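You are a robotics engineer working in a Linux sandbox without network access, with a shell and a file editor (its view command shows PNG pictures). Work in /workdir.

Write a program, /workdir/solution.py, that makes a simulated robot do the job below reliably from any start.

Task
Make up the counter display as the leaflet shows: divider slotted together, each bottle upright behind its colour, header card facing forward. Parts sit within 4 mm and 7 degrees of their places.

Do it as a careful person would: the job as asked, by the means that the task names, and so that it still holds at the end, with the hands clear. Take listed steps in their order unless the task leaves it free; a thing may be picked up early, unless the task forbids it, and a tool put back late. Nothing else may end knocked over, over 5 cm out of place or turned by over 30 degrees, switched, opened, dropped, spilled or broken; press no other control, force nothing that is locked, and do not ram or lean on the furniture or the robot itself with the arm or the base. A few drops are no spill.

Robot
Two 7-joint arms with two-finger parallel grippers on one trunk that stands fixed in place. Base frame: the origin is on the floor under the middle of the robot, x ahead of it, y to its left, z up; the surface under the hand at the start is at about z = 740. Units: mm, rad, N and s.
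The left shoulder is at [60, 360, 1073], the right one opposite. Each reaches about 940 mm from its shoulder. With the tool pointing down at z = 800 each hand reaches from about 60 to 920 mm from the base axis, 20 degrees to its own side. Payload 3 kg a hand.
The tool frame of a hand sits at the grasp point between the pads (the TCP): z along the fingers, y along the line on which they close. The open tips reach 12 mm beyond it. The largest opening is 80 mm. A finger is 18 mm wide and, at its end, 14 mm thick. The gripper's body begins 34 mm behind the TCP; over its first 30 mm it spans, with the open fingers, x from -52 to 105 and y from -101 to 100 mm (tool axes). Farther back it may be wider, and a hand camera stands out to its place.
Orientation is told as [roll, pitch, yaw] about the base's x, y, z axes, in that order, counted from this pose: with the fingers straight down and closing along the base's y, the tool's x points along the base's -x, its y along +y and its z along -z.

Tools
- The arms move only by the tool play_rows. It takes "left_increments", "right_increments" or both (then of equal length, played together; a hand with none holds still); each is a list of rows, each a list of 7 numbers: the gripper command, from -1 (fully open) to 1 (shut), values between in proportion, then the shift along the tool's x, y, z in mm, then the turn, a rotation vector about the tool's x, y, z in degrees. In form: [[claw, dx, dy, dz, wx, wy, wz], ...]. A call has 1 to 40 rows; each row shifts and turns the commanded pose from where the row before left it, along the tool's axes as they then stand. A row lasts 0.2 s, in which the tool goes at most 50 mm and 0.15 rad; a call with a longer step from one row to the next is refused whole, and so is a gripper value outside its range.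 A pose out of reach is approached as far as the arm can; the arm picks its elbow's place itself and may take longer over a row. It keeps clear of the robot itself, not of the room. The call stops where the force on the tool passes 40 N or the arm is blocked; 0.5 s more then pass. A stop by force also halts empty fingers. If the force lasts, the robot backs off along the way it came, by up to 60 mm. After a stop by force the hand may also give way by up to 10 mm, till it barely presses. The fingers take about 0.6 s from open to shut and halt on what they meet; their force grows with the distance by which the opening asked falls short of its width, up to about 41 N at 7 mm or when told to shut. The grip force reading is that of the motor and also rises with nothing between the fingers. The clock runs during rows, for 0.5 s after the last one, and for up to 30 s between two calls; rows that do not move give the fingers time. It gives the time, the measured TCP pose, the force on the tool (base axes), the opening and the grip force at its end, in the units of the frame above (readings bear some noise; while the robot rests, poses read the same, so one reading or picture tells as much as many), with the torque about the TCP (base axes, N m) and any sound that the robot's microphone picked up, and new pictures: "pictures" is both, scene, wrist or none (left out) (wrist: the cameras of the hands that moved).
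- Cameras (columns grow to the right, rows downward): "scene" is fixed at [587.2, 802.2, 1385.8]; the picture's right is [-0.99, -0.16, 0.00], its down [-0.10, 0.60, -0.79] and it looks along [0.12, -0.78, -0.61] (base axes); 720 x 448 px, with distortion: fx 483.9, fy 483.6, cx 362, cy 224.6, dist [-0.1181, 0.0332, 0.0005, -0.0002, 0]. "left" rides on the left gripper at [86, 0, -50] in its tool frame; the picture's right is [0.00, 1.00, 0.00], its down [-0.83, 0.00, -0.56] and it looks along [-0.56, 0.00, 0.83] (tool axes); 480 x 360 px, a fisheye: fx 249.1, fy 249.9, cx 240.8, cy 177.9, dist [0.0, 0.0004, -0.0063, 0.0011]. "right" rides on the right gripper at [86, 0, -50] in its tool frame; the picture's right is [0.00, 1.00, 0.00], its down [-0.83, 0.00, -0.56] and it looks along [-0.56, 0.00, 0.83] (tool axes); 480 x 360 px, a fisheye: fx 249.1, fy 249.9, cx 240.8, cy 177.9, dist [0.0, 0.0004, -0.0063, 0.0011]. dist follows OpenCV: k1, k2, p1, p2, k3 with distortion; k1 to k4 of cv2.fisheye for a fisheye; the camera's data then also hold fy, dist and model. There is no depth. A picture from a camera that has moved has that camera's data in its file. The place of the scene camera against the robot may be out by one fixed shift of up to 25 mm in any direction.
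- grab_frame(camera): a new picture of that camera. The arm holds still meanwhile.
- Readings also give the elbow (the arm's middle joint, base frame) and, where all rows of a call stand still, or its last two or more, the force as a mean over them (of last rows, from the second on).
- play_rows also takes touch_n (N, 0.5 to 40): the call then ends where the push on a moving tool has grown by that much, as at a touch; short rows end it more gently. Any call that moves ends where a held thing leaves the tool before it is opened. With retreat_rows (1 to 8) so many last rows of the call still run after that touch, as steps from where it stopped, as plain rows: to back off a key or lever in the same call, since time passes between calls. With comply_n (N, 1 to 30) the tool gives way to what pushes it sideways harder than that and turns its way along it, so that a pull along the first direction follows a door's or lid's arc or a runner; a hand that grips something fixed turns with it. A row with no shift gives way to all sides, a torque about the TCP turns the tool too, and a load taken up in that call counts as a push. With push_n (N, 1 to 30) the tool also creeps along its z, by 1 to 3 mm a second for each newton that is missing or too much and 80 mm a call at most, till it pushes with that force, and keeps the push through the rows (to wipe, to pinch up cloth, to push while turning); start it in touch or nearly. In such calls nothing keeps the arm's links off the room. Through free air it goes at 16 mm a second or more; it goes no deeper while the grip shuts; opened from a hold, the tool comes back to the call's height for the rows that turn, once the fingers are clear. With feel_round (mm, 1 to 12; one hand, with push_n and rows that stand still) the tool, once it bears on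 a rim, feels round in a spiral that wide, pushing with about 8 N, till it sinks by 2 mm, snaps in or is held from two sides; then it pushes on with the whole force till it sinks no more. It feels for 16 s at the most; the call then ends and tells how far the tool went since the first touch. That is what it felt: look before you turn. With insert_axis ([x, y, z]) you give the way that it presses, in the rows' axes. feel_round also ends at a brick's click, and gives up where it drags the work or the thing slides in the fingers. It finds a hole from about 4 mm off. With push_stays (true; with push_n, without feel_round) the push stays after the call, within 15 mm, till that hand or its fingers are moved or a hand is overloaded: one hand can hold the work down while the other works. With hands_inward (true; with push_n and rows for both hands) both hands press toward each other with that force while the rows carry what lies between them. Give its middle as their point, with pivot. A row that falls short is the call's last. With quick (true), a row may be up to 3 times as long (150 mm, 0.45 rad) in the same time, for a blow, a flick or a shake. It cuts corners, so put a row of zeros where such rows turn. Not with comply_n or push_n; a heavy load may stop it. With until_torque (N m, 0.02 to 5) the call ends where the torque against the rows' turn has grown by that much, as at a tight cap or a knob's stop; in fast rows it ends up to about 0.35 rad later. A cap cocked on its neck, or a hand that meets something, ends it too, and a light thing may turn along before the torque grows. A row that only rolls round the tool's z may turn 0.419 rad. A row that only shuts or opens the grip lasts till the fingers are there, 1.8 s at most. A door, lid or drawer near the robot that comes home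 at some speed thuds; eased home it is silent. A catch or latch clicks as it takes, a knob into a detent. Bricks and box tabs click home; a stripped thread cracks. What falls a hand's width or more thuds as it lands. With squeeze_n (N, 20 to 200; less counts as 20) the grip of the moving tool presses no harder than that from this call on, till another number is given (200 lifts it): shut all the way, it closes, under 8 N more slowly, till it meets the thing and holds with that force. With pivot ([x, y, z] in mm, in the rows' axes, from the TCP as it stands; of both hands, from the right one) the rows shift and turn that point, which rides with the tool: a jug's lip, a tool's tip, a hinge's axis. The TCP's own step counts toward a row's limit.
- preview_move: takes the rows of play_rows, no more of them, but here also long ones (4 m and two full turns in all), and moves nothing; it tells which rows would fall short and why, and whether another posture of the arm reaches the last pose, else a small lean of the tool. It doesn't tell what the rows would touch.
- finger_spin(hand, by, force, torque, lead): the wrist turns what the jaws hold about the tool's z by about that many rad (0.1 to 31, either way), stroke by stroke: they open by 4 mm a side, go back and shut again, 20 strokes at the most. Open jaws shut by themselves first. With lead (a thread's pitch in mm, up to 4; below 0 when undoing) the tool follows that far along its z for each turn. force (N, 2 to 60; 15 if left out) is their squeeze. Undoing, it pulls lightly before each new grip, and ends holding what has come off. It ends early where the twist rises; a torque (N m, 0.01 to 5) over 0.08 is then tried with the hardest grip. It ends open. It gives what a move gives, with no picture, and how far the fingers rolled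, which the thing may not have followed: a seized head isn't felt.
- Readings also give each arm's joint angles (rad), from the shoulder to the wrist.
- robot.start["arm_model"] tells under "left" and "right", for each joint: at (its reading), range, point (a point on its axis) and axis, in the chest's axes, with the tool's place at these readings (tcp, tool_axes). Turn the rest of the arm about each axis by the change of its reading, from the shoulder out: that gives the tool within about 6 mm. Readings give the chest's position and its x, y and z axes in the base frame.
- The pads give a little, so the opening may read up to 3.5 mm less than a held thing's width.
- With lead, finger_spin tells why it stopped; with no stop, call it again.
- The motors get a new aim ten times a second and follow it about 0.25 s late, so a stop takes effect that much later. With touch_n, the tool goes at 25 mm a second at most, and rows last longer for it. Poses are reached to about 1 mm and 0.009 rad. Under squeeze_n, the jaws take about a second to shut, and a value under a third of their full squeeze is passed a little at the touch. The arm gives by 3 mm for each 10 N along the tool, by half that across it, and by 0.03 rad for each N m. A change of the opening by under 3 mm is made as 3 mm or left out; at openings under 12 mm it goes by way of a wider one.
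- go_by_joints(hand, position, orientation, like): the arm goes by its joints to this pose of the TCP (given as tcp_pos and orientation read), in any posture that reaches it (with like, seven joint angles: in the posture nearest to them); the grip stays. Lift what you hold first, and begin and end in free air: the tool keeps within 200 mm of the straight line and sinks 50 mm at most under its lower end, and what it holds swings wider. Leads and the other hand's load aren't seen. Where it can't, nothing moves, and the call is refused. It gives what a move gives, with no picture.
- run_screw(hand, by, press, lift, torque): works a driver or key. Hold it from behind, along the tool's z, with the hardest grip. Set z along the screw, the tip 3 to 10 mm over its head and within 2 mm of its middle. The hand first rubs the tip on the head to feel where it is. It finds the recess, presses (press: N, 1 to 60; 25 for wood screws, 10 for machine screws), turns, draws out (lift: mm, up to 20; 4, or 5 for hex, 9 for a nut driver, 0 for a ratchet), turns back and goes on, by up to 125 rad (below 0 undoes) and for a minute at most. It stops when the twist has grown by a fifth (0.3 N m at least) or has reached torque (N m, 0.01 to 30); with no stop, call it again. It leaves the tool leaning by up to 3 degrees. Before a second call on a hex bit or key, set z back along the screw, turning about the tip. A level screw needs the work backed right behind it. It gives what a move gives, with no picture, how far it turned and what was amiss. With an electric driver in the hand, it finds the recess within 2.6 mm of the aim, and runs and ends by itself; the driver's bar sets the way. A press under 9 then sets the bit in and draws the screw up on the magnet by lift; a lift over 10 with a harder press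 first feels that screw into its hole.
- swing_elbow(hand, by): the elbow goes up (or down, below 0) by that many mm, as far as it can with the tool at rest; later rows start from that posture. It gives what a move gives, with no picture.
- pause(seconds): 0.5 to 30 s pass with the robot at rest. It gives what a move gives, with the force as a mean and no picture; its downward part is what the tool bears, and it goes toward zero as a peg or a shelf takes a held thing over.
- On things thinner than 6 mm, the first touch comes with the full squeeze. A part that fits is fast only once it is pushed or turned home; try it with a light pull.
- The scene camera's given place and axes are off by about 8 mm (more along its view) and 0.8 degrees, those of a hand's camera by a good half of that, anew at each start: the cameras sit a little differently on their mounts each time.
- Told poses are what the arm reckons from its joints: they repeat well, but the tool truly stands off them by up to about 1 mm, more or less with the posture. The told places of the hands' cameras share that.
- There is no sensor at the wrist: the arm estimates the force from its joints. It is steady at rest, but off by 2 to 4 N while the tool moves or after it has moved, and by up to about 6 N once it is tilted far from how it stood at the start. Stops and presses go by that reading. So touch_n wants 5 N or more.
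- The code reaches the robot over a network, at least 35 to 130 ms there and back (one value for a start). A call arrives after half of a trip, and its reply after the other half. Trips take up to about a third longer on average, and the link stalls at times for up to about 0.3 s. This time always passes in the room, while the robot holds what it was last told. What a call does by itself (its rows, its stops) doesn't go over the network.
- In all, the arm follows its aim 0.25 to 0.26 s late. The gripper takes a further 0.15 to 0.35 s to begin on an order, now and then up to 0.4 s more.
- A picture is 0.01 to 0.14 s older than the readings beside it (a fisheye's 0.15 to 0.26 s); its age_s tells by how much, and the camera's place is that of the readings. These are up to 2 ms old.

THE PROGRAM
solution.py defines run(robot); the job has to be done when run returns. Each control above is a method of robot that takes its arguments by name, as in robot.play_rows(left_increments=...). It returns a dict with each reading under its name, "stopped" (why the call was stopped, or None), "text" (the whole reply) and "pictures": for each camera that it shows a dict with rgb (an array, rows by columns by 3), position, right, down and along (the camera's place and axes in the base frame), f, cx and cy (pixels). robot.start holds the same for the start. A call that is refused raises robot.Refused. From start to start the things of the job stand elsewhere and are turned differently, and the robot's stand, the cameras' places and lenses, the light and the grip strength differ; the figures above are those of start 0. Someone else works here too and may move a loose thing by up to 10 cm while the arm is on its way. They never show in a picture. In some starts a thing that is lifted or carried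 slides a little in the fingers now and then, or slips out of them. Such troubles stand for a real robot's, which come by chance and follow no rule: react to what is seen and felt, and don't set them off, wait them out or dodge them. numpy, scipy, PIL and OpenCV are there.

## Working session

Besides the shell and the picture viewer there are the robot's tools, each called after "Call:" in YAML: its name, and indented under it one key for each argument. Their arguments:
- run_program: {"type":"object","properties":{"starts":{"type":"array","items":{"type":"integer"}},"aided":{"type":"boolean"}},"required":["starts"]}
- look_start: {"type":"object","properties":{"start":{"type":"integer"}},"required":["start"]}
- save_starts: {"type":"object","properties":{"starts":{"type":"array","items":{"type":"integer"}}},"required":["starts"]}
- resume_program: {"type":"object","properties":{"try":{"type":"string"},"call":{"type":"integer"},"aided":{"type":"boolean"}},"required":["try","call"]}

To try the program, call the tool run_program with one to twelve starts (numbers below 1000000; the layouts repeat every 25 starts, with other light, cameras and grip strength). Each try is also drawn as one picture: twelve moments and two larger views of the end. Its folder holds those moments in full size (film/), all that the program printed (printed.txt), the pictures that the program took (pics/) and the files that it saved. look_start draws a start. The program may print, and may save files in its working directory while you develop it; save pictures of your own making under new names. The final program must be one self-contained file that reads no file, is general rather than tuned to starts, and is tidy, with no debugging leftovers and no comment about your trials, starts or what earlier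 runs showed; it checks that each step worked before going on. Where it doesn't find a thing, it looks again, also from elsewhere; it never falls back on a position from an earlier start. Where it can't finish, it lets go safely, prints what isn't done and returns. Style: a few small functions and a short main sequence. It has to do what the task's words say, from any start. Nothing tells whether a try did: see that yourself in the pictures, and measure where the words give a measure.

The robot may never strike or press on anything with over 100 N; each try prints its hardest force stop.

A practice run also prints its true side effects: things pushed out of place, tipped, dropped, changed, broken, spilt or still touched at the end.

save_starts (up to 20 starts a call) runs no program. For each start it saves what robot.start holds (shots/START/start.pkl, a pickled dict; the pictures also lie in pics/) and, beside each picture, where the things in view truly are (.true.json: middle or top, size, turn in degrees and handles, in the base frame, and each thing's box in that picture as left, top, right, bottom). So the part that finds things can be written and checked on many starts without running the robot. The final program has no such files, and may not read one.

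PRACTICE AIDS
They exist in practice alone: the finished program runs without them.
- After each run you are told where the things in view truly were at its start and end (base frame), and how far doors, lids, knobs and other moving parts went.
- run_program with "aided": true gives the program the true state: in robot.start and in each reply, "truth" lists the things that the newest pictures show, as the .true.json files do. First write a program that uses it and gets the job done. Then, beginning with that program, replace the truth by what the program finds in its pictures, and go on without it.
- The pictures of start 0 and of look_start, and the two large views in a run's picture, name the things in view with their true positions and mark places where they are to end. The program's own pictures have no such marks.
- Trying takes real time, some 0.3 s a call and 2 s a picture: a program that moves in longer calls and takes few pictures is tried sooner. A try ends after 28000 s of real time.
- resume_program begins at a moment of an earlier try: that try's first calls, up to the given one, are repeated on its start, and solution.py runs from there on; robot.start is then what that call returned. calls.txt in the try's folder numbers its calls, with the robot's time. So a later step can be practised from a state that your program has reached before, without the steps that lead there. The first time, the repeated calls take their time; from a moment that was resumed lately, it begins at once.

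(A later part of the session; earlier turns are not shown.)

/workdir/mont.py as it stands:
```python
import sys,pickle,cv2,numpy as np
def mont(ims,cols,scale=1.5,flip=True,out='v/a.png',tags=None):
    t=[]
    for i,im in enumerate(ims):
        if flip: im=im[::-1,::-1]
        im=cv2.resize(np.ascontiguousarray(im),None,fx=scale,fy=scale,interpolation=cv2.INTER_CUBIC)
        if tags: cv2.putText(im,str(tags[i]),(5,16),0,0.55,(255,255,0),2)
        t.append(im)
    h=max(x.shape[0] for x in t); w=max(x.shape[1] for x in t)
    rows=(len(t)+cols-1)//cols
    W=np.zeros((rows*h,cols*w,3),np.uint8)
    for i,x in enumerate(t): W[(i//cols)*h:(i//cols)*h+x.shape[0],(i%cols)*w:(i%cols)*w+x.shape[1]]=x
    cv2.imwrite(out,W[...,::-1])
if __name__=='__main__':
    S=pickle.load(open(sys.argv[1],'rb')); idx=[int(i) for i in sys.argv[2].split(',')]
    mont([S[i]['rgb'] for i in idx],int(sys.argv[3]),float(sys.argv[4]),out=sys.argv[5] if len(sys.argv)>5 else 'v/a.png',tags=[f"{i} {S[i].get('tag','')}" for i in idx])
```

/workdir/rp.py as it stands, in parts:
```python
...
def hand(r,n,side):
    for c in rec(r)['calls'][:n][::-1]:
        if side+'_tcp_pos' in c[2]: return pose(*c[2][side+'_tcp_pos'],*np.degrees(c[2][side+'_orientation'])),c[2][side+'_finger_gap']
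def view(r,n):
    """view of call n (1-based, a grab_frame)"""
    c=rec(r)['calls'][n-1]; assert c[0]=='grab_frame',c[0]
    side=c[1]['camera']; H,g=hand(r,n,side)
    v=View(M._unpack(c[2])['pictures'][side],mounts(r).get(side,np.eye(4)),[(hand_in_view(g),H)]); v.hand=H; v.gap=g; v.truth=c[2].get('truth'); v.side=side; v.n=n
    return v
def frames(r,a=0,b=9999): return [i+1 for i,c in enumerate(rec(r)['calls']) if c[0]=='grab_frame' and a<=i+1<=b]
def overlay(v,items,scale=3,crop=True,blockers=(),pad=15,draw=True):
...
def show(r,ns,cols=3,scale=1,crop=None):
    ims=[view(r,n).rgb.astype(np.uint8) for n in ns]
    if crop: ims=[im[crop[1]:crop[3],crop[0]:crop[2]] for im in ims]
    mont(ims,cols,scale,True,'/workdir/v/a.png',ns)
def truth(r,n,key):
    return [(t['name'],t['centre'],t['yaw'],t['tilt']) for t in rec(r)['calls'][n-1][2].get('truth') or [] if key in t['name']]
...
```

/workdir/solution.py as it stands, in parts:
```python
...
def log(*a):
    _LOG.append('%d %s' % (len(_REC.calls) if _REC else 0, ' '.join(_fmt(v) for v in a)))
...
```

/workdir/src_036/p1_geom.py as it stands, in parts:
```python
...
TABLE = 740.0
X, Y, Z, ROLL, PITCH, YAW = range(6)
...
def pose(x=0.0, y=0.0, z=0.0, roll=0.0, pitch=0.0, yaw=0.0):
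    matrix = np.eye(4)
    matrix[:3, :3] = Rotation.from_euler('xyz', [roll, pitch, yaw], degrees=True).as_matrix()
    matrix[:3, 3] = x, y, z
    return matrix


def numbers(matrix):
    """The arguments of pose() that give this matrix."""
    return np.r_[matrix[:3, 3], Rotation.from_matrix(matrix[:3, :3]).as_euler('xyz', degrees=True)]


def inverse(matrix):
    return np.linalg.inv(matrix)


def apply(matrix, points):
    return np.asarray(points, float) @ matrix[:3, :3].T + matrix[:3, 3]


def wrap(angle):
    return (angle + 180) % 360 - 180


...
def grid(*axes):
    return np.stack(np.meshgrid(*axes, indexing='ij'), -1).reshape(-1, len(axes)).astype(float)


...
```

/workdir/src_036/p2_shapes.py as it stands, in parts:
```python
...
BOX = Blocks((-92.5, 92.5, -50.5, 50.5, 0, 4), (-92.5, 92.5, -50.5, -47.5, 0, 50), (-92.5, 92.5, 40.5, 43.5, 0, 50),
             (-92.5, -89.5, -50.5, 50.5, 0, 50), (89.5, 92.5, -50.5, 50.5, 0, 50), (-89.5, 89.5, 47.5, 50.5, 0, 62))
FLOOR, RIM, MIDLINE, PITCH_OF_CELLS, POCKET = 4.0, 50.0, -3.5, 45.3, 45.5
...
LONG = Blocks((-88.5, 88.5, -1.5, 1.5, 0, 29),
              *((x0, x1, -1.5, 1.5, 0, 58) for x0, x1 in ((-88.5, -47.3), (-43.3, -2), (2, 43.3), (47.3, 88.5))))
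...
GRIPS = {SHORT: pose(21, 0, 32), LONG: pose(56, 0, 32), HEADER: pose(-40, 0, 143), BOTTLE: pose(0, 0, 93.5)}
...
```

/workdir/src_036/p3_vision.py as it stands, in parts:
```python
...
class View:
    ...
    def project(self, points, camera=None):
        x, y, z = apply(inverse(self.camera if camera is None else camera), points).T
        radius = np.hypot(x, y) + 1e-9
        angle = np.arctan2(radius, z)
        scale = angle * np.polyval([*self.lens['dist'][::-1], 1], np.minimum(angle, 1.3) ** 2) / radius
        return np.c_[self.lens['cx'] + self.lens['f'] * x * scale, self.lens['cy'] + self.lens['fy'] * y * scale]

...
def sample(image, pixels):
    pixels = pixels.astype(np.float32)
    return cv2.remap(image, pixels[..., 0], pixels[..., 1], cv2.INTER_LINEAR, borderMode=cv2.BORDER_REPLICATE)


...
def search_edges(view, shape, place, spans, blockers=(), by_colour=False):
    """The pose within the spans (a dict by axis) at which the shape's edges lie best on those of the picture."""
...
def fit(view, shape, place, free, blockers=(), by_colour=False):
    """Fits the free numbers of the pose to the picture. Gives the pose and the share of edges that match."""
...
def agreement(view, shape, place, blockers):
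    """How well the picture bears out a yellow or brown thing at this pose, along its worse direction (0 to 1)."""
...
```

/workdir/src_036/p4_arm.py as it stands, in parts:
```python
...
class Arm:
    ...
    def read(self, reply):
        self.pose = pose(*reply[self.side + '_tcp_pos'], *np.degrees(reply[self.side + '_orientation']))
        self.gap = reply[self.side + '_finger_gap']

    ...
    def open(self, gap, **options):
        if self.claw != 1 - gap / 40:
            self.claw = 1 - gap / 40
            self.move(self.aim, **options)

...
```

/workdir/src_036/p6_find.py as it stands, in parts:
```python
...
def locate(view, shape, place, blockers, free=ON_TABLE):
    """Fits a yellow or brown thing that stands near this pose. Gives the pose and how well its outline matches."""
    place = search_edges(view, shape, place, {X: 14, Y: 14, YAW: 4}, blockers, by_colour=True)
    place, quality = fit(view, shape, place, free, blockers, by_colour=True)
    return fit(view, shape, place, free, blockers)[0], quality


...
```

View /workdir/v/a.png

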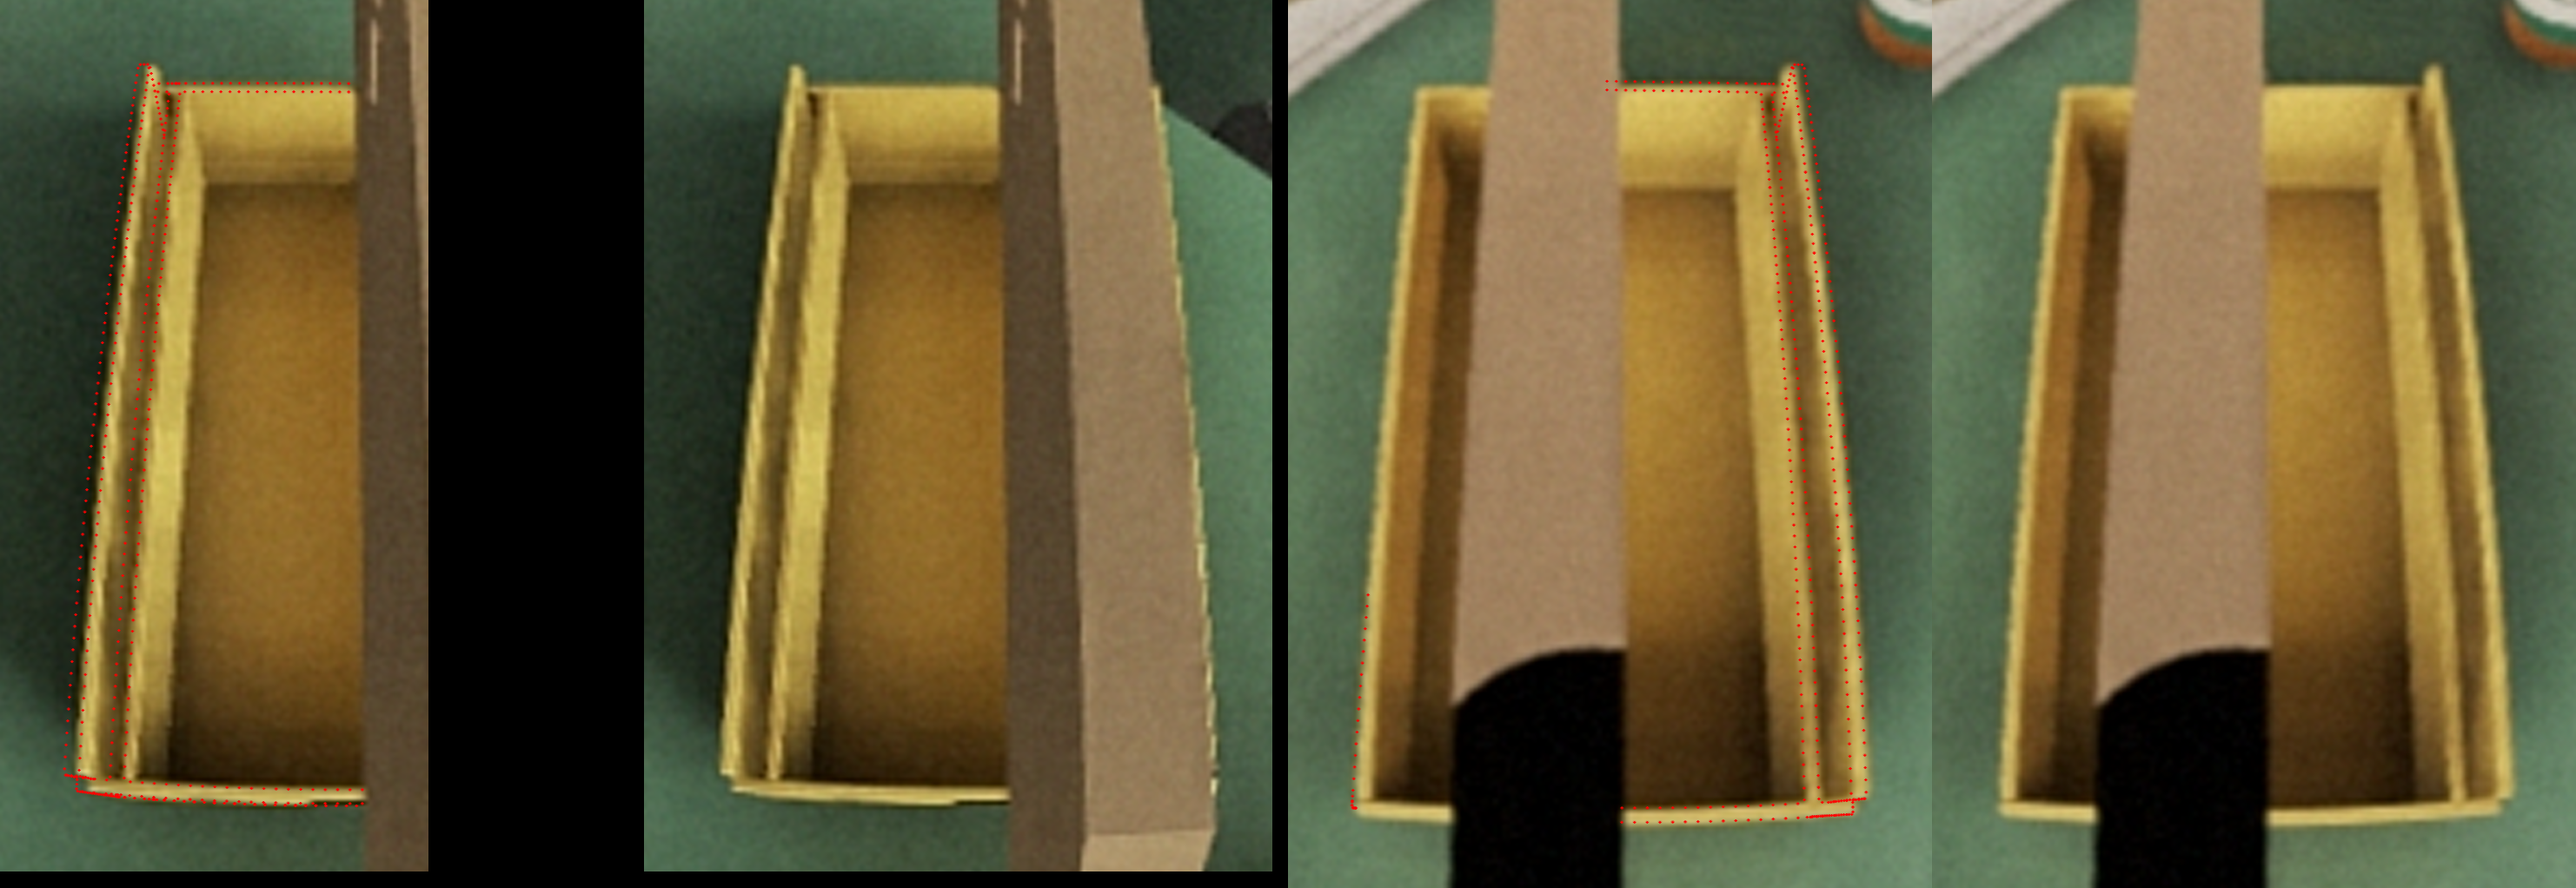

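```bash
cd /workdir && cat > t36.py <<'E'
from rp import *
ims=[]
for d in sorted(glob.glob('runs/034*')+glob.glob('runs/037*')+glob.glob('runs/040*')):
    r=d.split('/')[1]; L=open(d+'/log.txt').read().split('\n')
    n=int([l for l in L if ' seated ' in l][0].split()[0]); f=frames(r,n)[0]; v=view(r,f)
    c=[l for l in L if ' confirm box' in l and int(l.split()[0])<n][-1]
    x,y,yaw=map(float,c.split('[')[1].split(']')[0].split()); box=pose(x,y,TABLE,yaw=yaw)
    strip=v.hand@inverse(GRIPS[LONG]); bl=[(LONG,strip)]
    s=np.sign((inverse(box)@strip)[0,0]); box=box@pose(4*s)
    p,q=locate(v,BOX,box,bl); a=agreement(v,BOX,p,bl)
    rel=numbers(inverse(p)@strip)
    lo=[l for l in L if ' long [' in l][0].split('[')[1].split()
    fc=[l for l in L if 'find_card long' in l and int(l.split()[0])>n][0].split('[')[1].split(']')[0].split()
    print(r,'x %.1f y %.1f yaw %.1f  q %.2f a %.2f'%(rel[0],rel[1]-MIDLINE,wrap(2*rel[5])/2,q,a),' later y',lo[1],'%.1f'%(float(fc[1])+3.5),'yaw',lo[5][:-1])
    if r in('040_start40','037_start28','037_start26'): ims.append(overlay(v,[(BOX,p)],1.5,crop=False,blockers=bl))
mont(ims,3,1,True,'/workdir/v/a.png')
E
python t36.py
```

```text
034_start10 x -0.1 y -0.1 yaw -0.1  q 0.82 a 0.50  later y -0.4 0.0 yaw -0.6
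034_start21 x 4.5 y 0.2 yaw -0.4  q 0.69 a 0.53  later y 0.6 1.0 yaw -0.3
034_start3 x 16.2 y -0.0 yaw -0.6  q 0.43 a 0.50  later y 1.5 2.0 yaw -0.3
034_start9 x 13.1 y 1.5 yaw -0.0  q 0.77 a 0.53  later y 0.5 0.7 yaw -0.0
037_start25 x -19.6 y 0.8 yaw -0.8  q 0.66 a 0.50  later y 1.1 0.3 yaw -0.5
037_start26 x 54.9 y -1.7 yaw -0.4  q 0.55 a 0.50  later y -1.7 -1.8 yaw -0.1
037_start27 x 6.6 y -0.9 yaw -0.5  q 0.76 a 0.50  later y -1.7 -1.9 yaw 0.1
037_start28 x 7.5 y 1.2 yaw -0.4  q 0.71 a 0.50  later y 1.7 2.1 yaw -0.4
037_start32 x -1.1 y -0.3 yaw -0.0  q 0.96 a 0.50  later y 0.3 0.7 yaw 0.0
037_start33 x -8.4 y 0.5 yaw -0.5  q 0.69 a 0.50  later y 1.2 1.8 yaw -0.2
037_start34 x 4.0 y 1.0 yaw -0.0  q 0.68 a 0.50  later y -0.6 -0.6 yaw -0.1
037_start35 x 3.8 y -0.1 yaw -0.2  q 0.73 a 0.55  later y 2.0 2.6 yaw -0.6
037_start37 x -16.2 y 0.9 yaw -0.5  q 0.93 a 0.50  later y 0.5 0.7 yaw -0.4
037_start45 x -25.9 y 0.6 yaw 0.4  q 0.65 a 0.50  later y 0.3 0.4 yaw -0.4
037_start46 x 4.6 y -0.0 yaw -0.3  q 0.67 a 0.55  later y 1.5 1.6 yaw -0.1
037_start49 x 0.3 y -0.2 yaw -0.1  q 0.94 a 0.63  later y -0.8 -0.8 yaw -0.0
040_start28 x -0.5 y -0.1 yaw 0.1  q 0.71 a 0.63  later y 0.7 1.2 yaw -0.0
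040_start29 x 14.3 y -1.3 yaw -0.5  q 0.64 a 0.48  later y 1.6 1.3 yaw -0.7
040_start30 x 25.1 y 0.1 yaw -0.1  q 0.69 a 0.50  later y 0.2 -0.5 yaw 0.0
040_start31 x 0.5 y 0.2 yaw -0.6  q 0.60 a 0.63  later y -1.3 -1.6 yaw 0.2
040_start36 x 6.3 y -1.5 yaw -1.0  q 0.60 a 0.55  later y -1.3 -1.6 yaw -0.8
040_start38 x -36.2 y 0.2 yaw -0.1  q 0.68 a 0.50  later y 0.6 1.2 yaw -0.1
040_start39 x 0.1 y -0.1 yaw -0.5  q 0.68 a 0.50  later y -1.1 -1.6 yaw 0.1
040_start40 x 1.6 y 3.1 yaw -0.1  q 0.85 a 0.55  later y 3.9 4.7 yaw -0.2
```

View /workdir/v/a.png

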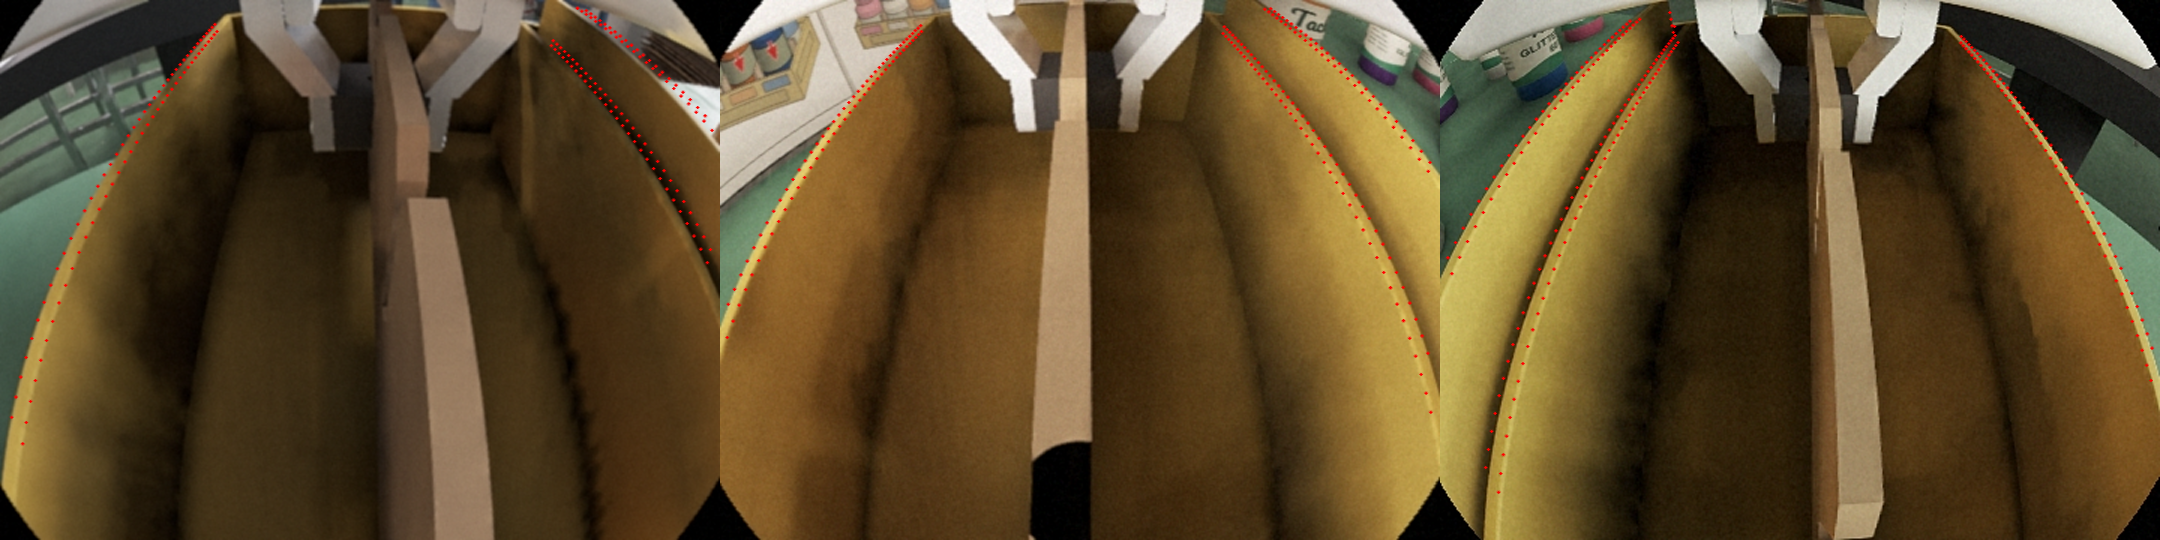

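```bash
cd /workdir && cat > t36.py <<'E'
from rp import *
ims=[];E=[]
for d in sorted(glob.glob('runs/034*')+glob.glob('runs/037*')+glob.glob('runs/040*')):
    r=d.split('/')[1]; L=open(d+'/log.txt').read().split('\n')
    n=int([l for l in L if ' seated ' in l][0].split()[0]); f=frames(r,n)[0]; v=view(r,f)
    c=[l for l in L if ' confirm box' in l and int(l.split()[0])<n][-1]
    x,y,yaw=map(float,c.split('[')[1].split(']')[0].split()); box=pose(x,y,TABLE,yaw=yaw)
    strip=v.hand@inverse(GRIPS[LONG]); bl=[(LONG,strip)]
    s=np.sign((inverse(box)@strip)[0,0]); box=box@pose(4*s)
    p=search_edges(v,BOX,box,{Y:4,Z:2,YAW:1},bl); p,q=fit(v,BOX,p,(Y,Z,YAW),bl)
    v.blockers=[]
    st,q2=fit(v,LONG,search_edges(v,LONG,strip,{Y:2.5}),(Y,YAW))
    rel=numbers(inverse(p)@st); own=numbers(inverse(strip)@st)
    lo=[l for l in L if ' long [' in l][0].split('[')[1].split()
    fc=[l for l in L if 'find_card long' in l and int(l.split()[0])>n][0].split('[')[1].split(']')[0].split()
    later=(float(lo[1])+float(fc[1])+3.5)/2; E.append(rel[1]-MIDLINE-later)
    print(r,'y %.1f yaw %.1f dz %.1f q %.2f | own y %.1f q %.2f'%(rel[1]-MIDLINE,wrap(2*rel[5])/2,p[2,3]-TABLE,q,own[1]*s,q2),' later %.1f'%later,'yaw',lo[5][:-1],' err %.1f'%E[-1])
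print(np.mean(E),np.std(E))
E
python t36.py
```

```text
034_start10 y -0.7 yaw -0.2 dz -0.0 q 0.82 | own y -0.6 q 0.71  later -0.2 yaw -0.6  err -0.5
034_start21 y -0.4 yaw -0.2 dz 0.7 q 0.59 | own y 0.2 q 0.73  later 0.8 yaw -0.3  err -1.2
034_start3 y 1.7 yaw -0.7 dz -0.6 q 0.72 | own y 0.9 q 0.69  later 1.8 yaw -0.3  err -0.1
034_start9 y 0.3 yaw 0.2 dz -0.1 q 0.83 | own y -1.1 q 0.51  later 0.6 yaw -0.0  err -0.3
037_start25 y 0.9 yaw -0.6 dz 0.1 q 0.84 | own y 0.1 q 0.69  later 0.7 yaw -0.5  err 0.2
037_start26 y -1.3 yaw -0.3 dz -1.3 q 0.72 | own y -1.0 q 0.73  later -1.8 yaw -0.1  err 0.5
037_start27 y -0.1 yaw -0.4 dz 1.3 q 0.75 | own y -0.7 q 0.57  later -1.8 yaw 0.1  err 1.7
037_start28 y 3.5 yaw -0.4 dz -0.0 q 0.88 | own y 2.3 q 0.17  later 1.9 yaw -0.4  err 1.6
037_start32 y 0.3 yaw -0.1 dz 0.1 q 0.83 | own y 0.7 q 0.78  later 0.5 yaw 0.0  err -0.2
037_start33 y 1.2 yaw -0.3 dz 0.1 q 0.76 | own y 0.7 q 0.66  later 1.5 yaw -0.2  err -0.3
037_start34 y -0.3 yaw 0.1 dz -0.0 q 0.90 | own y -1.4 q 0.57  later -0.6 yaw -0.1  err 0.3
037_start35 y 1.8 yaw -0.1 dz -0.4 q 0.87 | own y 1.4 q 0.53  later 2.3 yaw -0.6  err -0.5
037_start37 y -1.5 yaw -0.6 dz 0.1 q 0.70 | own y -2.5 q 0.10  later 0.6 yaw -0.4  err -2.1
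037_start45 y 1.0 yaw 0.3 dz 0.2 q 0.78 | own y 0.5 q 0.54  later 0.3 yaw -0.4  err 0.7
037_start46 y -0.1 yaw -0.3 dz 0.7 q 0.58 | own y 0.9 q 0.68  later 1.6 yaw -0.1  err -1.7
037_start49 y -1.0 yaw 0.1 dz -0.2 q 0.88 | own y -0.7 q 0.70  later -0.8 yaw -0.0  err -0.2
040_start28 y 2.3 yaw 0.2 dz -0.0 q 0.83 | own y 2.4 q 0.09  later 1.0 yaw -0.0  err 1.4
040_start29 y 1.0 yaw -0.6 dz -1.0 q 0.86 | own y 1.0 q 0.73  later 1.4 yaw -0.7  err -0.5
040_start30 y 0.0 yaw -0.2 dz -0.1 q 0.88 | own y -0.0 q 0.60  later -0.1 yaw 0.0  err 0.2
040_start31 y -0.7 yaw -0.6 dz -0.0 q 0.80 | own y -1.0 q 0.82  later -1.4 yaw 0.2  err 0.7
040_start36 y 0.4 yaw -0.7 dz -0.1 q 0.59 | own y -1.3 q 0.59  later -1.4 yaw -0.8  err 1.8
040_start38 y 0.7 yaw -0.1 dz 0.2 q 0.78 | own y 0.5 q 0.55  later 0.9 yaw -0.1  err -0.2
040_start39 y 0.9 yaw -0.2 dz 1.2 q 0.74 | own y -0.4 q 0.62  later -1.3 yaw 0.1  err 2.3
040_start40 y 4.0 yaw -0.3 dz -0.2 q 0.85 | own y 0.5 q 0.79  later 4.3 yaw -0.2  err -0.3
0.13500764378762753 1.0598798979284463
```

```bash
cd /workdir && python - <<'E'
s=open('t36.py').read()
a=s.index("    p=search_edges"); b=s.index("    rel=")
s=s[:a]+'''    p=search_edges(v,BOX,box,{Y:5,YAW:1.5},bl); p,q=fit(v,BOX,p,(Y,YAW),bl)
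    offsets = np.arange(-80, 81) / 10
    pixels = v.project(apply(strip, grid(np.arange(-24, 40, 2), offsets, [58])))
    g=np.gradient(sample(v.smooth, pixels.reshape(-1, len(offsets), 2)).mean((0, 2)))
    sc=np.minimum(g[:-30],-g[30:]); top=offsets[15+sc.argmax()]; q2=sc.max()
    st=strip@pose(y=top)
'''+s[b:]
open('t36.py','w').write(s)
E
python t36.py
```

```text
034_start10 y -0.7 yaw -0.1 dz 0.0 q 0.82 | own y -0.6 q 3.35  later -0.2 yaw -0.6  err -0.5
034_start21 y 0.3 yaw -0.1 dz 0.0 q 0.56 | own y 0.0 q 12.74  later 0.8 yaw -0.3  err -0.5
034_start3 y 2.4 yaw -0.9 dz 0.0 q 0.58 | own y 0.9 q 12.62  later 1.8 yaw -0.3  err 0.6
034_start9 y 0.1 yaw 0.0 dz 0.0 q 0.78 | own y -1.3 q 13.37  later 0.6 yaw -0.0  err -0.5
037_start25 y 0.9 yaw -0.8 dz 0.0 q 0.80 | own y 0.1 q 13.41  later 0.7 yaw -0.5  err 0.2
037_start26 y -2.8 yaw -0.4 dz 0.0 q 0.52 | own y -1.0 q 8.55  later -1.8 yaw -0.1  err -1.1
037_start27 y -1.8 yaw -0.4 dz 0.0 q 0.77 | own y -0.8 q 16.67  later -1.8 yaw 0.1  err 0.0
037_start28 y 2.0 yaw -0.3 dz 0.0 q 0.81 | own y 0.8 q 14.61  later 1.9 yaw -0.4  err 0.1
037_start32 y 0.3 yaw -0.0 dz 0.0 q 0.74 | own y 0.6 q 18.76  later 0.5 yaw 0.0  err -0.2
037_start33 y -1.5 yaw -0.4 dz 0.0 q 0.76 | own y -2.0 q 4.55  later 1.5 yaw -0.2  err -3.0
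037_start34 y -0.4 yaw -0.1 dz 0.0 q 0.88 | own y -1.5 q 9.76  later -0.6 yaw -0.1  err 0.2
037_start35 y 1.0 yaw -0.2 dz 0.0 q 0.66 | own y 1.1 q 12.25  later 2.3 yaw -0.6  err -1.3
037_start37 y 0.1 yaw -0.4 dz 0.0 q 0.83 | own y -0.8 q 14.23  later 0.6 yaw -0.4  err -0.5
037_start45 y 0.8 yaw 0.3 dz 0.0 q 0.79 | own y 0.2 q 15.33  later 0.3 yaw -0.4  err 0.5
037_start46 y 0.8 yaw -0.2 dz 0.0 q 0.56 | own y 0.8 q 15.74  later 1.6 yaw -0.1  err -0.7
037_start49 y -0.9 yaw -0.2 dz 0.0 q 0.79 | own y -0.7 q 6.39  later -0.8 yaw -0.0  err -0.1
040_start28 y 0.9 yaw 0.2 dz 0.0 q 0.81 | own y 1.0 q 15.44  later 1.0 yaw -0.0  err -0.0
040_start29 y 2.8 yaw -0.6 dz 0.0 q 0.70 | own y 1.1 q 4.23  later 1.4 yaw -0.7  err 1.3
040_start30 y 0.1 yaw -0.2 dz 0.0 q 0.79 | own y 0.0 q 8.84  later -0.1 yaw 0.0  err 0.3
040_start31 y -6.0 yaw -0.6 dz 0.0 q 0.81 | own y -6.3 q 0.53  later -1.4 yaw 0.2  err -4.6
040_start36 y -2.8 yaw -1.1 dz 0.0 q 0.59 | own y -1.3 q 12.19  later -1.4 yaw -0.8  err -1.4
040_start38 y 0.5 yaw -0.2 dz 0.0 q 0.80 | own y 0.2 q 14.36  later 0.9 yaw -0.1  err -0.4
040_start39 y -0.2 yaw -0.5 dz 0.0 q 0.74 | own y -0.1 q 1.35  later -1.3 yaw 0.1  err 1.2
040_start40 y 3.5 yaw -0.2 dz 0.0 q 0.83 | own y 0.4 q 13.38  later 4.3 yaw -0.2  err -0.8
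-0.4606413435648135 1.216152064536655
```

```bash
cd /workdir && grep -B5 -A1 "194 SETBACK" runs/040_start39/log.txt | cut -c1-200; for s in 29 30 31 36 38; do echo "== $s"; grep -e FORCED -e SETBACK -e STOPPED -e "bottle grip" -e "set down" -e ASTRAY -e MISSED -e SOUND runs/040_start$s/log.txt | cut -c1-110 | sed -e 's/something slipped out of the right hand/slip/' | grep -v -e "SETBACK slip" | tail -n 22; done
```

```text
190 confirm stand [696.9 176.7 -99.6] moved [0.9 0.2 -0.1] 0.94
191   l [639.8 165.1 815.0 -1.0 0.0 -99.6] e [-0.3 0.1 0.3 0.1 -0.0 0.3] g 21.60 F (0.30 0.20 1.70) 
192   l [639.1 165.2 780.0 -1.0 0.0 -99.6] e [-0.4 0.3 0.5 0.1 -0.0 0.3] g 21.60 F (0.60 0.00 1.50) 
193   l [639.2 165.3 780.1 -1.0 0.0 -99.5] e [-0.3 0.1 0.4 0.1 0.0 -0.3] g 2.90 F (0.10 0.40 1.80) 
194   l [584.2 -21.5 902.5 0.0 0.0 73.0] e [194.8 2.2 -45.7 -0.9 0.0 -172.8] g 0.00 F (1.00 0.10 -0.30) stopped in row 4 (left hand): the held thing left the tool; the commanded pose is now the measur
194 SETBACK something slipped out of the left hand
195   l [639.2 165.4 990.0 -0.9 0.0 -99.8] e [-0.3 0.0 0.3 -0.0 0.0 0.0] g 0.00 F (0.40 0.70 0.50) 
== 29
239 bottle grip [460.7 -110.5 833.5 0.0 0.0 31.9] 0.00
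266 bottle grip [619.7 -205.0 833.5 0.0 0.0 15.5] 0.00
280 FORCED (0 1) (577.20 -40.10 987.90)
325 SETBACK a white bottle is not where it was
350 SETBACK a white bottle is not where it was
355 bottle grip [427.8 -227.4 833.5 0.0 0.0 19.8] 0.00
369 STOPPED the right arm is held up
369 set down [388.1 5.3 833.5 0.0 0.0 109.6]
== 30
403 bottle grip [571.1 -248.9 761.5 0.0 45.0 143.4] 0.00
411 set down [606.5 -274.8 836.3 0.0 -45.0 -171.1]
421 bottle grip [604.7 -274.4 833.5 0.0 0.0 8.9] 0.00
448 bottle grip [601.7 -410.9 833.5 0.0 0.0 -5.4] 0.00
495 bottle grip [837.7 -295.4 833.5 0.0 0.0 4.8] 0.00
506 FORCED (1 1) (742.20 -192.50 946.50)
531 bottle grip [757.1 -215.0 833.5 0.0 0.0 11.8] 0.00
558 bottle grip [926.0 -313.5 836.4 0.0 30.0 -176.9] 0.30
566 set down [845.0 -320.0 836.4 0.0 30.0 -177.0]
576 bottle grip [844.9 -319.5 833.5 0.0 0.0 3.0] 0.00
587 FORCED (1 2) (801.80 -261.10 928.80)
612 bottle grip [821.8 -272.2 760.0 0.0 0.0 110.4] 1.00
638 SETBACK a orange bottle is not where it was
643 bottle grip [805.7 -229.2 761.5 -0.0 45.0 110.5] 0.76
651 SETBACK a grip missed
656 bottle grip [806.2 -229.3 761.5 0.0 45.0 110.4] 0.60
664 SETBACK a grip missed
669 bottle grip [805.9 -229.3 761.5 0.0 45.0 110.5] 0.70
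678 SETBACK a grip missed
683 bottle grip [806.1 -229.3 761.5 -0.0 45.0 110.3] 0.66
691 SETBACK a grip missed
691 STOPPED a grip missed
== 31
703 bottle grip [760.5 -394.0 833.5 0.0 0.0 -2.8] 0.00
714 FORCED (0 0) (726.10 -307.20 972.30)
739 bottle grip [731.0 -316.4 833.5 0.0 0.0 3.7] 0.00
804 bottle grip [654.6 -244.8 833.5 0.0 0.0 11.0] 0.00
854 bottle grip [894.0 -225.2 835.9 0.0 20.0 -170.8] 0.20
862 set down [835.0 -260.0 835.9 0.0 20.0 -172.6]
864 FORCED (1 2) (807.40 -263.40 986.40)
889 bottle grip [827.0 -401.5 760.0 0.0 0.0 -88.2] 1.00
897 set down [722.9 -370.5 760.0 0.0 0.0 132.1]
907 bottle grip [716.4 -363.6 761.5 0.0 45.0 132.2] 0.00
915 set down [743.5 -394.9 836.3 0.0 -45.0 -2.9]
925 bottle grip [744.4 -391.4 833.5 0.0 0.0 -2.6] 0.00
972 bottle grip [919.5 -332.0 836.2 0.0 25.0 -178.1] 0.25
980 set down [835.0 -335.0 836.2 0.0 25.0 -178.2]
990 bottle grip [834.6 -335.6 833.5 0.0 0.0 1.8] 0.00
1032 SETBACK no blue bottle is in sight
1050 SETBACK no blue bottle is in sight
1068 SETBACK no blue bottle is in sight
1086 SETBACK no blue bottle is in sight
1104 SETBACK no blue bottle is in sight
1122 SETBACK no blue bottle is in sight
1122 STOPPED no blue bottle is in sight
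== 36
26 SETBACK the stand is not in sight
286 bottle grip [672.0 -39.2 833.5 0.0 0.0 27.7] 0.00
297 FORCED (0 1) (667.20 -17.80 984.20)
342 SETBACK a white bottle is not where it was
367 SETBACK a white bottle is not where it was
372 bottle grip [660.7 -12.2 760.0 0.0 0.0 -45.4] 1.00
397 SETBACK a white bottle is not where it was
422 SETBACK a white bottle is not where it was
427 bottle grip [647.1 2.8 760.0 0.0 0.0 -43.8] 1.00
436 STOPPED there is no free spot on the table
436 STOPPED there is no free spot on the table
== 38
445 FORCED (0 0) (595.90 -390.80 1032.50)
469 bottle grip [649.0 -392.8 833.5 0.0 0.0 -3.2] 0.00
475 set down [730.0 -260.0 833.5 0.0 0.0 8.5]
485 bottle grip [609.5 -427.5 761.5 0.0 45.0 123.2] 0.00
510 SETBACK a pink bottle is not where it was
515 bottle grip [607.2 -430.8 761.5 -0.0 45.0 127.8] 0.00
525 SETBACK a grip missed
530 bottle grip [656.2 -496.6 761.5 0.0 45.0 -55.4] 4.24
555 SETBACK a pink bottle is not where it was
560 bottle grip [663.5 -508.7 761.5 -0.0 45.0 -56.5] 0.00
568 set down [639.1 -483.8 836.3 -0.0 -45.0 -54.8]
578 bottle grip [638.5 -484.7 833.5 0.0 0.0 -12.2] 0.00
625 bottle grip [730.9 -259.0 833.5 0.0 0.0 8.6] 0.00
652 bottle grip [815.9 -344.4 833.5 0.0 0.0 1.2] 0.00
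679 bottle grip [700.2 -455.0 833.5 0.0 0.0 -8.4] 0.00
690 FORCED (1 3) (587.40 -108.30 1055.50)
709 SETBACK no blue bottle is in sight
727 SETBACK no blue bottle is in sight
745 SETBACK no blue bottle is in sight
763 SETBACK no blue bottle is in sight
781 SETBACK no blue bottle is in sight
781 STOPPED no blue bottle is in sight
```

```bash
cd /workdir && awk '$1>=607 && $1<=652' runs/040_start30/log.txt | grep -v -e swing -e "  seen" | cut -c1-150; python - <<'E'
from rp import *
r='040_start30'
for n in (611,616,642,647,655): print(n,[t for t in truth(r,n,'orange') if t[3]>5])
show(r,[611,616,642,647,655,frames(r,400,410)[-1]],3,1)
for n in frames(r,260,600):
    t=truth(r,n,'short'); b=truth(r,n,'counter')
    if b and len(t)==3:
        s=[round(wrap(2*(x[2]-b[0][2]-90))/2) for x in t]
        if s!=globals().get('last'): print(n,s,end='; ')
        last=s
E
```

```text
608   r [661.5 -54.5 1059.6 -0.1 -0.1 -82.1] e [-0.1 0.0 0.3 0.1 0.0 -0.0] g 47.60 F (-2.80 1.50 0.50) 
610   r [820.0 -275.0 930.0 0.0 0.0 6.4] e [1.0 0.5 0.9 0.0 -0.3 -0.1] g 47.60 F (-2.10 -0.30 0.90) 
612   bottle orange [839.2 -319.1] 0.65 1.00
612   bottle orange [806.4 -229.7] 0.38 0.70
612 bottle grip [821.8 -272.2 760.0 0.0 0.0 110.4] 1.00
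613   r [820.2 -274.9 930.2 0.0 -0.1 6.4] e [0.6 0.5 0.5 -0.0 -0.2 -0.1] g 58.80 F (-2.00 -0.90 0.60) 
614   r [820.4 -274.7 990.0 -0.0 -0.1 6.3] e [0.0 -0.1 0.6 -0.0 -0.2 -0.0] g 58.80 F (-1.20 -0.10 -0.60) 
616   r [821.8 -272.2 805.0 0.0 0.0 110.4] e [-0.4 -0.1 -0.3 0.2 0.2 0.2] g 58.80 F (-1.80 0.30 0.40) 
618   bottle orange [839.7 -319.3] 0.63 0.24
618   bottle orange [796.5 -213.5] 0.26 0.42
619   r [821.8 -272.3 990.0 0.0 0.1 110.4] e [0.1 0.3 -0.3 0.2 0.2 0.2] g 58.80 F (-1.70 -0.50 -0.50) 
620   r [821.8 -272.3 989.9 0.1 0.1 110.5] e [0.2 0.2 0.2 0.0 0.2 0.1] g 79.80 F (-1.10 -0.10 -0.40) 
638 SETBACK a orange bottle is not where it was
639   r [661.6 -54.4 1059.9 -0.0 -0.2 -63.2] e [0.0 0.0 0.0 0.0 -0.0 0.1] g 47.60 F (-1.60 -0.40 0.00) 
641   r [820.0 -275.0 930.0 0.0 0.0 36.4] e [0.2 -0.7 0.9 -0.1 0.0 -0.1] g 47.60 F (-1.80 -0.20 0.80) 
643   bottle orange [839.5 -319.4] 0.66 0.89
643   bottle orange [808.6 -227.6] 0.42 1.00
643 bottle grip [805.7 -229.2 761.5 -0.0 45.0 110.5] 0.76
644   r [820.1 -275.1 990.0 -0.0 0.0 36.4] e [0.1 -0.3 0.1 -0.1 0.0 -0.0] g 47.60 F (-1.30 0.00 0.50) 
646   r [794.6 -199.4 793.3 -0.0 45.0 110.5] e [-0.1 -1.8 2.9 -0.1 0.0 -0.2] g 47.60 F (-2.20 -0.10 1.90) 
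648   bottle orange [839.5 -319.5] 0.61 1.00
648   bottle orange [798.8 -214.2] 0.26 0.00
649   r [794.7 -198.9 793.9 -0.0 45.0 110.4] e [0.4 -1.3 1.4 -0.3 -0.3 -0.2] g 47.60 F (-1.70 -0.30 1.90) 
650   r [806.0 -229.2 761.5 -0.0 45.0 110.4] e [-3.4 -5.9 45.2 -1.3 -0.8 -0.8] g 47.60 F (-2.10 -0.80 2.20) stopped in row 3 (right hand): the arm was
651   r [794.8 -198.8 793.9 -0.1 45.0 110.5] e [-1.6 -1.2 0.8 -0.1 0.1 0.2] g 47.60 F (-1.20 0.50 2.70) 
651 SETBACK a grip missed
652   r [795.2 -198.8 990.0 -0.0 45.0 110.6] e [1.1 -0.4 -1.4 0.2 -0.0 0.4] g 47.60 F (-1.70 -0.20 1.60) 
611 [('orange display bottle', [821.0, -267.0, 760.0], -159.0, 90)]
616 [('orange display bottle', [821.0, -267.0, 760.0], -159.0, 90)]
642 [('orange display bottle', [821.0, -267.0, 760.0], -159.0, 90)]
647 [('orange display bottle', [821.0, -267.0, 760.0], -159.0, 90)]
655 [('orange display bottle', [821.0, -267.0, 760.0], -159.0, 90)]Traceback (most recent call last):
  File "<stdin>", line 4, in <module>
  File "/workdir/rp.py", line 41, in show
    ims=[view(r,n).rgb.astype(np.uint8) for n in ns]
         ~~~~^^^^^
  File "/workdir/rp.py", line 24, in view
    c=rec(r)['calls'][n-1]; assert c[0]=='grab_frame',c[0]
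                                   ^^^^^^^^^^^^^^^^^^
AssertionError: pause
```

View /workdir/v/a.png

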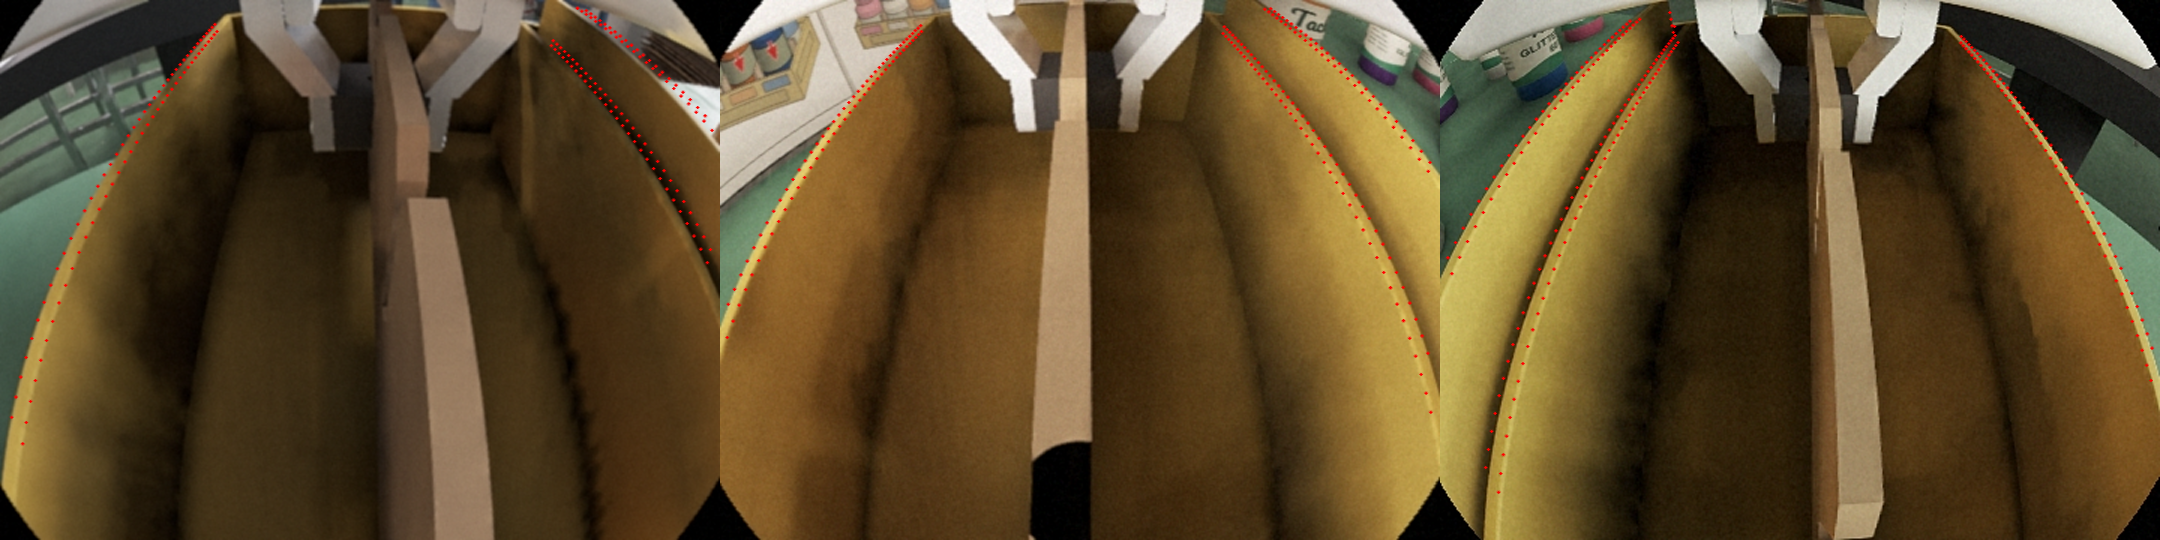

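```bash
cd /workdir && grep -e "  bottle " -e "seen white" runs/040_start36/log.txt | awk '$1>300' | cut -c1-70 | tr '\n' ';'; echo; awk '$1>=485 && $1<=560' runs/040_start38/log.txt | grep -e "  bottle " -e stopped | cut -c1-170; grep -e "  bottle " -e "seen white" runs/040_start29/log.txt | awk '$1>290' | cut -c1-70 | tr '\n' ';'; python - <<'E'
from rp import *
ims=[];lab=[]
for r,ns in (('040_start30',(618,)),('040_start36',(324,349,372,378)),('040_start38',(491,521)),('040_start31',(frames('040_start31',1033,1050)[-1],)),('040_start29',(307,))):
    for n in ns:
        n=frames(r,n-2)[0]; ims.append(view(r,n).rgb.astype(np.uint8)); lab.append(r[-2:]+':'+str(n))
mont(ims,3,1.3,True,'/workdir/v/a.png',lab)
r='040_start30'
for n in frames(r,260,600):
    t=truth(r,n,'short'); b=truth(r,n,'counter')
    if b and len(t)==3:
        s=[round(wrap(2*(x[2]-b[0][2]-90))/2) for x in t]
        if max(abs(np.subtract(s,globals().get('last',[9,9,9]))))>2: print(n,s,end='; ')
        last=s
E
```

```text
317   seen white [570.0 -245.0]  1.57;317   seen white [620.0 45.0]  1.49;317   seen white [594.7 50.3] 315 1.33;317   seen white [570.0 305.0]  1.29;317   seen white [1013.5 609.4] 240 1.20;317   seen white [911.5 155.6] 60 1.17;317   seen white [1022.0 -590.0] 180 1.15;317   seen white [904.8 95.1] 255 1.09;322   bottle white [603.9 33.3] 0.43 0.42;342   seen white [570.0 -245.0]  1.59;342   seen white [670.3 -20.3] 135 1.41;342   seen white [640.0 295.0]  1.38;342   seen white [500.0 345.0]  1.25;342   seen white [911.5 155.6] 60 1.18;342   seen white [1022.0 -610.0] 180 1.17;342   seen white [410.6 111.5] 30 1.09;342   seen white [520.6 396.5] 30 1.09;342   seen white [899.8 60.1] 255 1.08;347   bottle white [667.9 -13.3] 0.24 1.00;347   bottle white [599.4 55.2] 0.39 1.00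;367   seen white [570.0 -245.0]  1.59;367   seen white [665.3 -20.3] 135 1.38;367   seen white [911.5 155.6] 60 1.20;367   seen white [1022.0 -600.0] 180 1.16;367   seen white [875.2 -30.1] 75 1.09;367   seen white [929.8 185.1] 255 1.09;372   bottle white [665.2 -14.1] 0.40 1.00;372   bottle white [597.5 51.9] 0.45 0.88;377   bottle white [607.3 38.3] 0.34 0.58;377   bottle white [677.2 -26.7] 0.30 1.00;397   seen white [570.0 -245.0]  1.57;397   seen white [620.0 45.0]  1.49;397   seen white [594.7 50.3] 315 1.36;397   seen white [565.0 310.0]  1.26;397   seen white [911.5 160.6] 60 1.18;397   seen white [1020.3 605.3] 225 1.17;397   seen white [1022.0 -600.0] 180 1.14;397   seen white [904.8 95.1] 255 1.09;397   seen white [884.8 0.1] 255 1.08;397   seen white [620.3 385.3] 225 1.08;402   bottle white [624.2 56.8] 0.35 0.00;422   seen white [570.0 -245.0]  1.54;422   seen white [670.3 -15.3] 135 1.40;422   seen white [640.0 295.0]  1.30;422   seen white [911.5 155.6] 60 1.18;422   seen white [1022.0 -610.0] 180 1.17;422   seen white [909.8 520.1] 255 1.11;422   seen white [400.6 106.5] 30 1.10;422   seen white [894.8 55.1] 255 1.08;427   bottle white [665.1 -14.5] 0.46 1.00;427   bottle white [596.8 51.6] 0.38 0.76;433   bottle white [663.4 -14.9] 0.44 1.00;433   bottle white [580.1 60.7] 0.27 1.00;
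485   bottle pink [662.3 -508.1] 0.52 0.97
485   bottle pink [600.0 -417.6] 0.43 1.00
490   bottle pink [664.8 -509.3] 0.33 1.00
490   bottle pink [601.5 -418.8] 0.29 0.80
515   bottle pink [666.3 -506.9] 0.52 1.00
515   bottle pink [596.0 -413.2] 0.49 1.00
520   bottle pink [664.7 -509.7] 0.46 1.00
520   bottle pink [601.0 -418.3] 0.31 0.80
530   bottle pink [663.1 -509.4] 0.46 0.72
530   bottle pink [601.5 -417.3] 0.47 1.00
535   bottle pink [600.2 -413.4] 0.38 1.00
535   bottle pink [663.9 -506.6] 0.40 0.15
560   bottle pink [610.3 -428.4] 0.69 1.00
560   bottle pink [673.0 -523.6] 0.50 0.00
300   seen white [430.0 -230.0]  1.59;300   seen white [775.0 -183.0] 270 1.22;300   seen white [805.2 49.9] 75 1.20;300   seen white [1034.8 269.9] 105 1.14;300   seen white [785.0 -167.0] 90 1.11;305   bottle white [1047.3 268.3] 0.38 0.00;305   bottle white [993.8 365.6] 0.28 0.58;325   seen white [430.0 -230.0]  1.61;325   seen white [995.0 303.0] 90 1.22;325   seen white [775.0 -183.0] 270 1.21;325   seen white [805.2 49.9] 75 1.18;325   seen white [900.0 457.0] 270 1.16;325   seen white [903.0 465.0] 0 1.16;325   seen white [765.3 445.3] 225 1.15;325   seen white [785.0 -167.0] 90 1.11;325   seen white [814.4 506.5] 150 1.09;325   seen white [378.0 370.0] 0 1.09;330   bottle white [990.2 304.8] 0.42 0.00;330   bottle white [1009.5 412.6] 0.35 0.74;350   seen white [430.0 -225.0]  1.54;350   seen white [390.0 300.0]  1.26;350   seen white [780.0 -173.0] 270 1.21;350   seen white [430.6 326.5] 30 1.21;350   seen white [699.7 364.7] 45 1.18;350   seen white [805.2 44.9] 75 1.17;350   seen white [900.0 452.0] 270 1.13;350   seen white [1053.5 314.4] 240 1.12;350   seen white [660.0 422.0] 270 1.12;350   seen white [731.5 475.6] 60 1.11;350   seen white [785.0 -167.0] 90 1.11;350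   seen white [610.0 492.0] 270 1.09;350   seen white [341.5 394.4] 300 1.08;355   bottle white [427.8 -227.4] 0.78 0.94;358   bottle white [427.4 -227.7] 0.73 0.91;269 [0, 0, -1]; 
```

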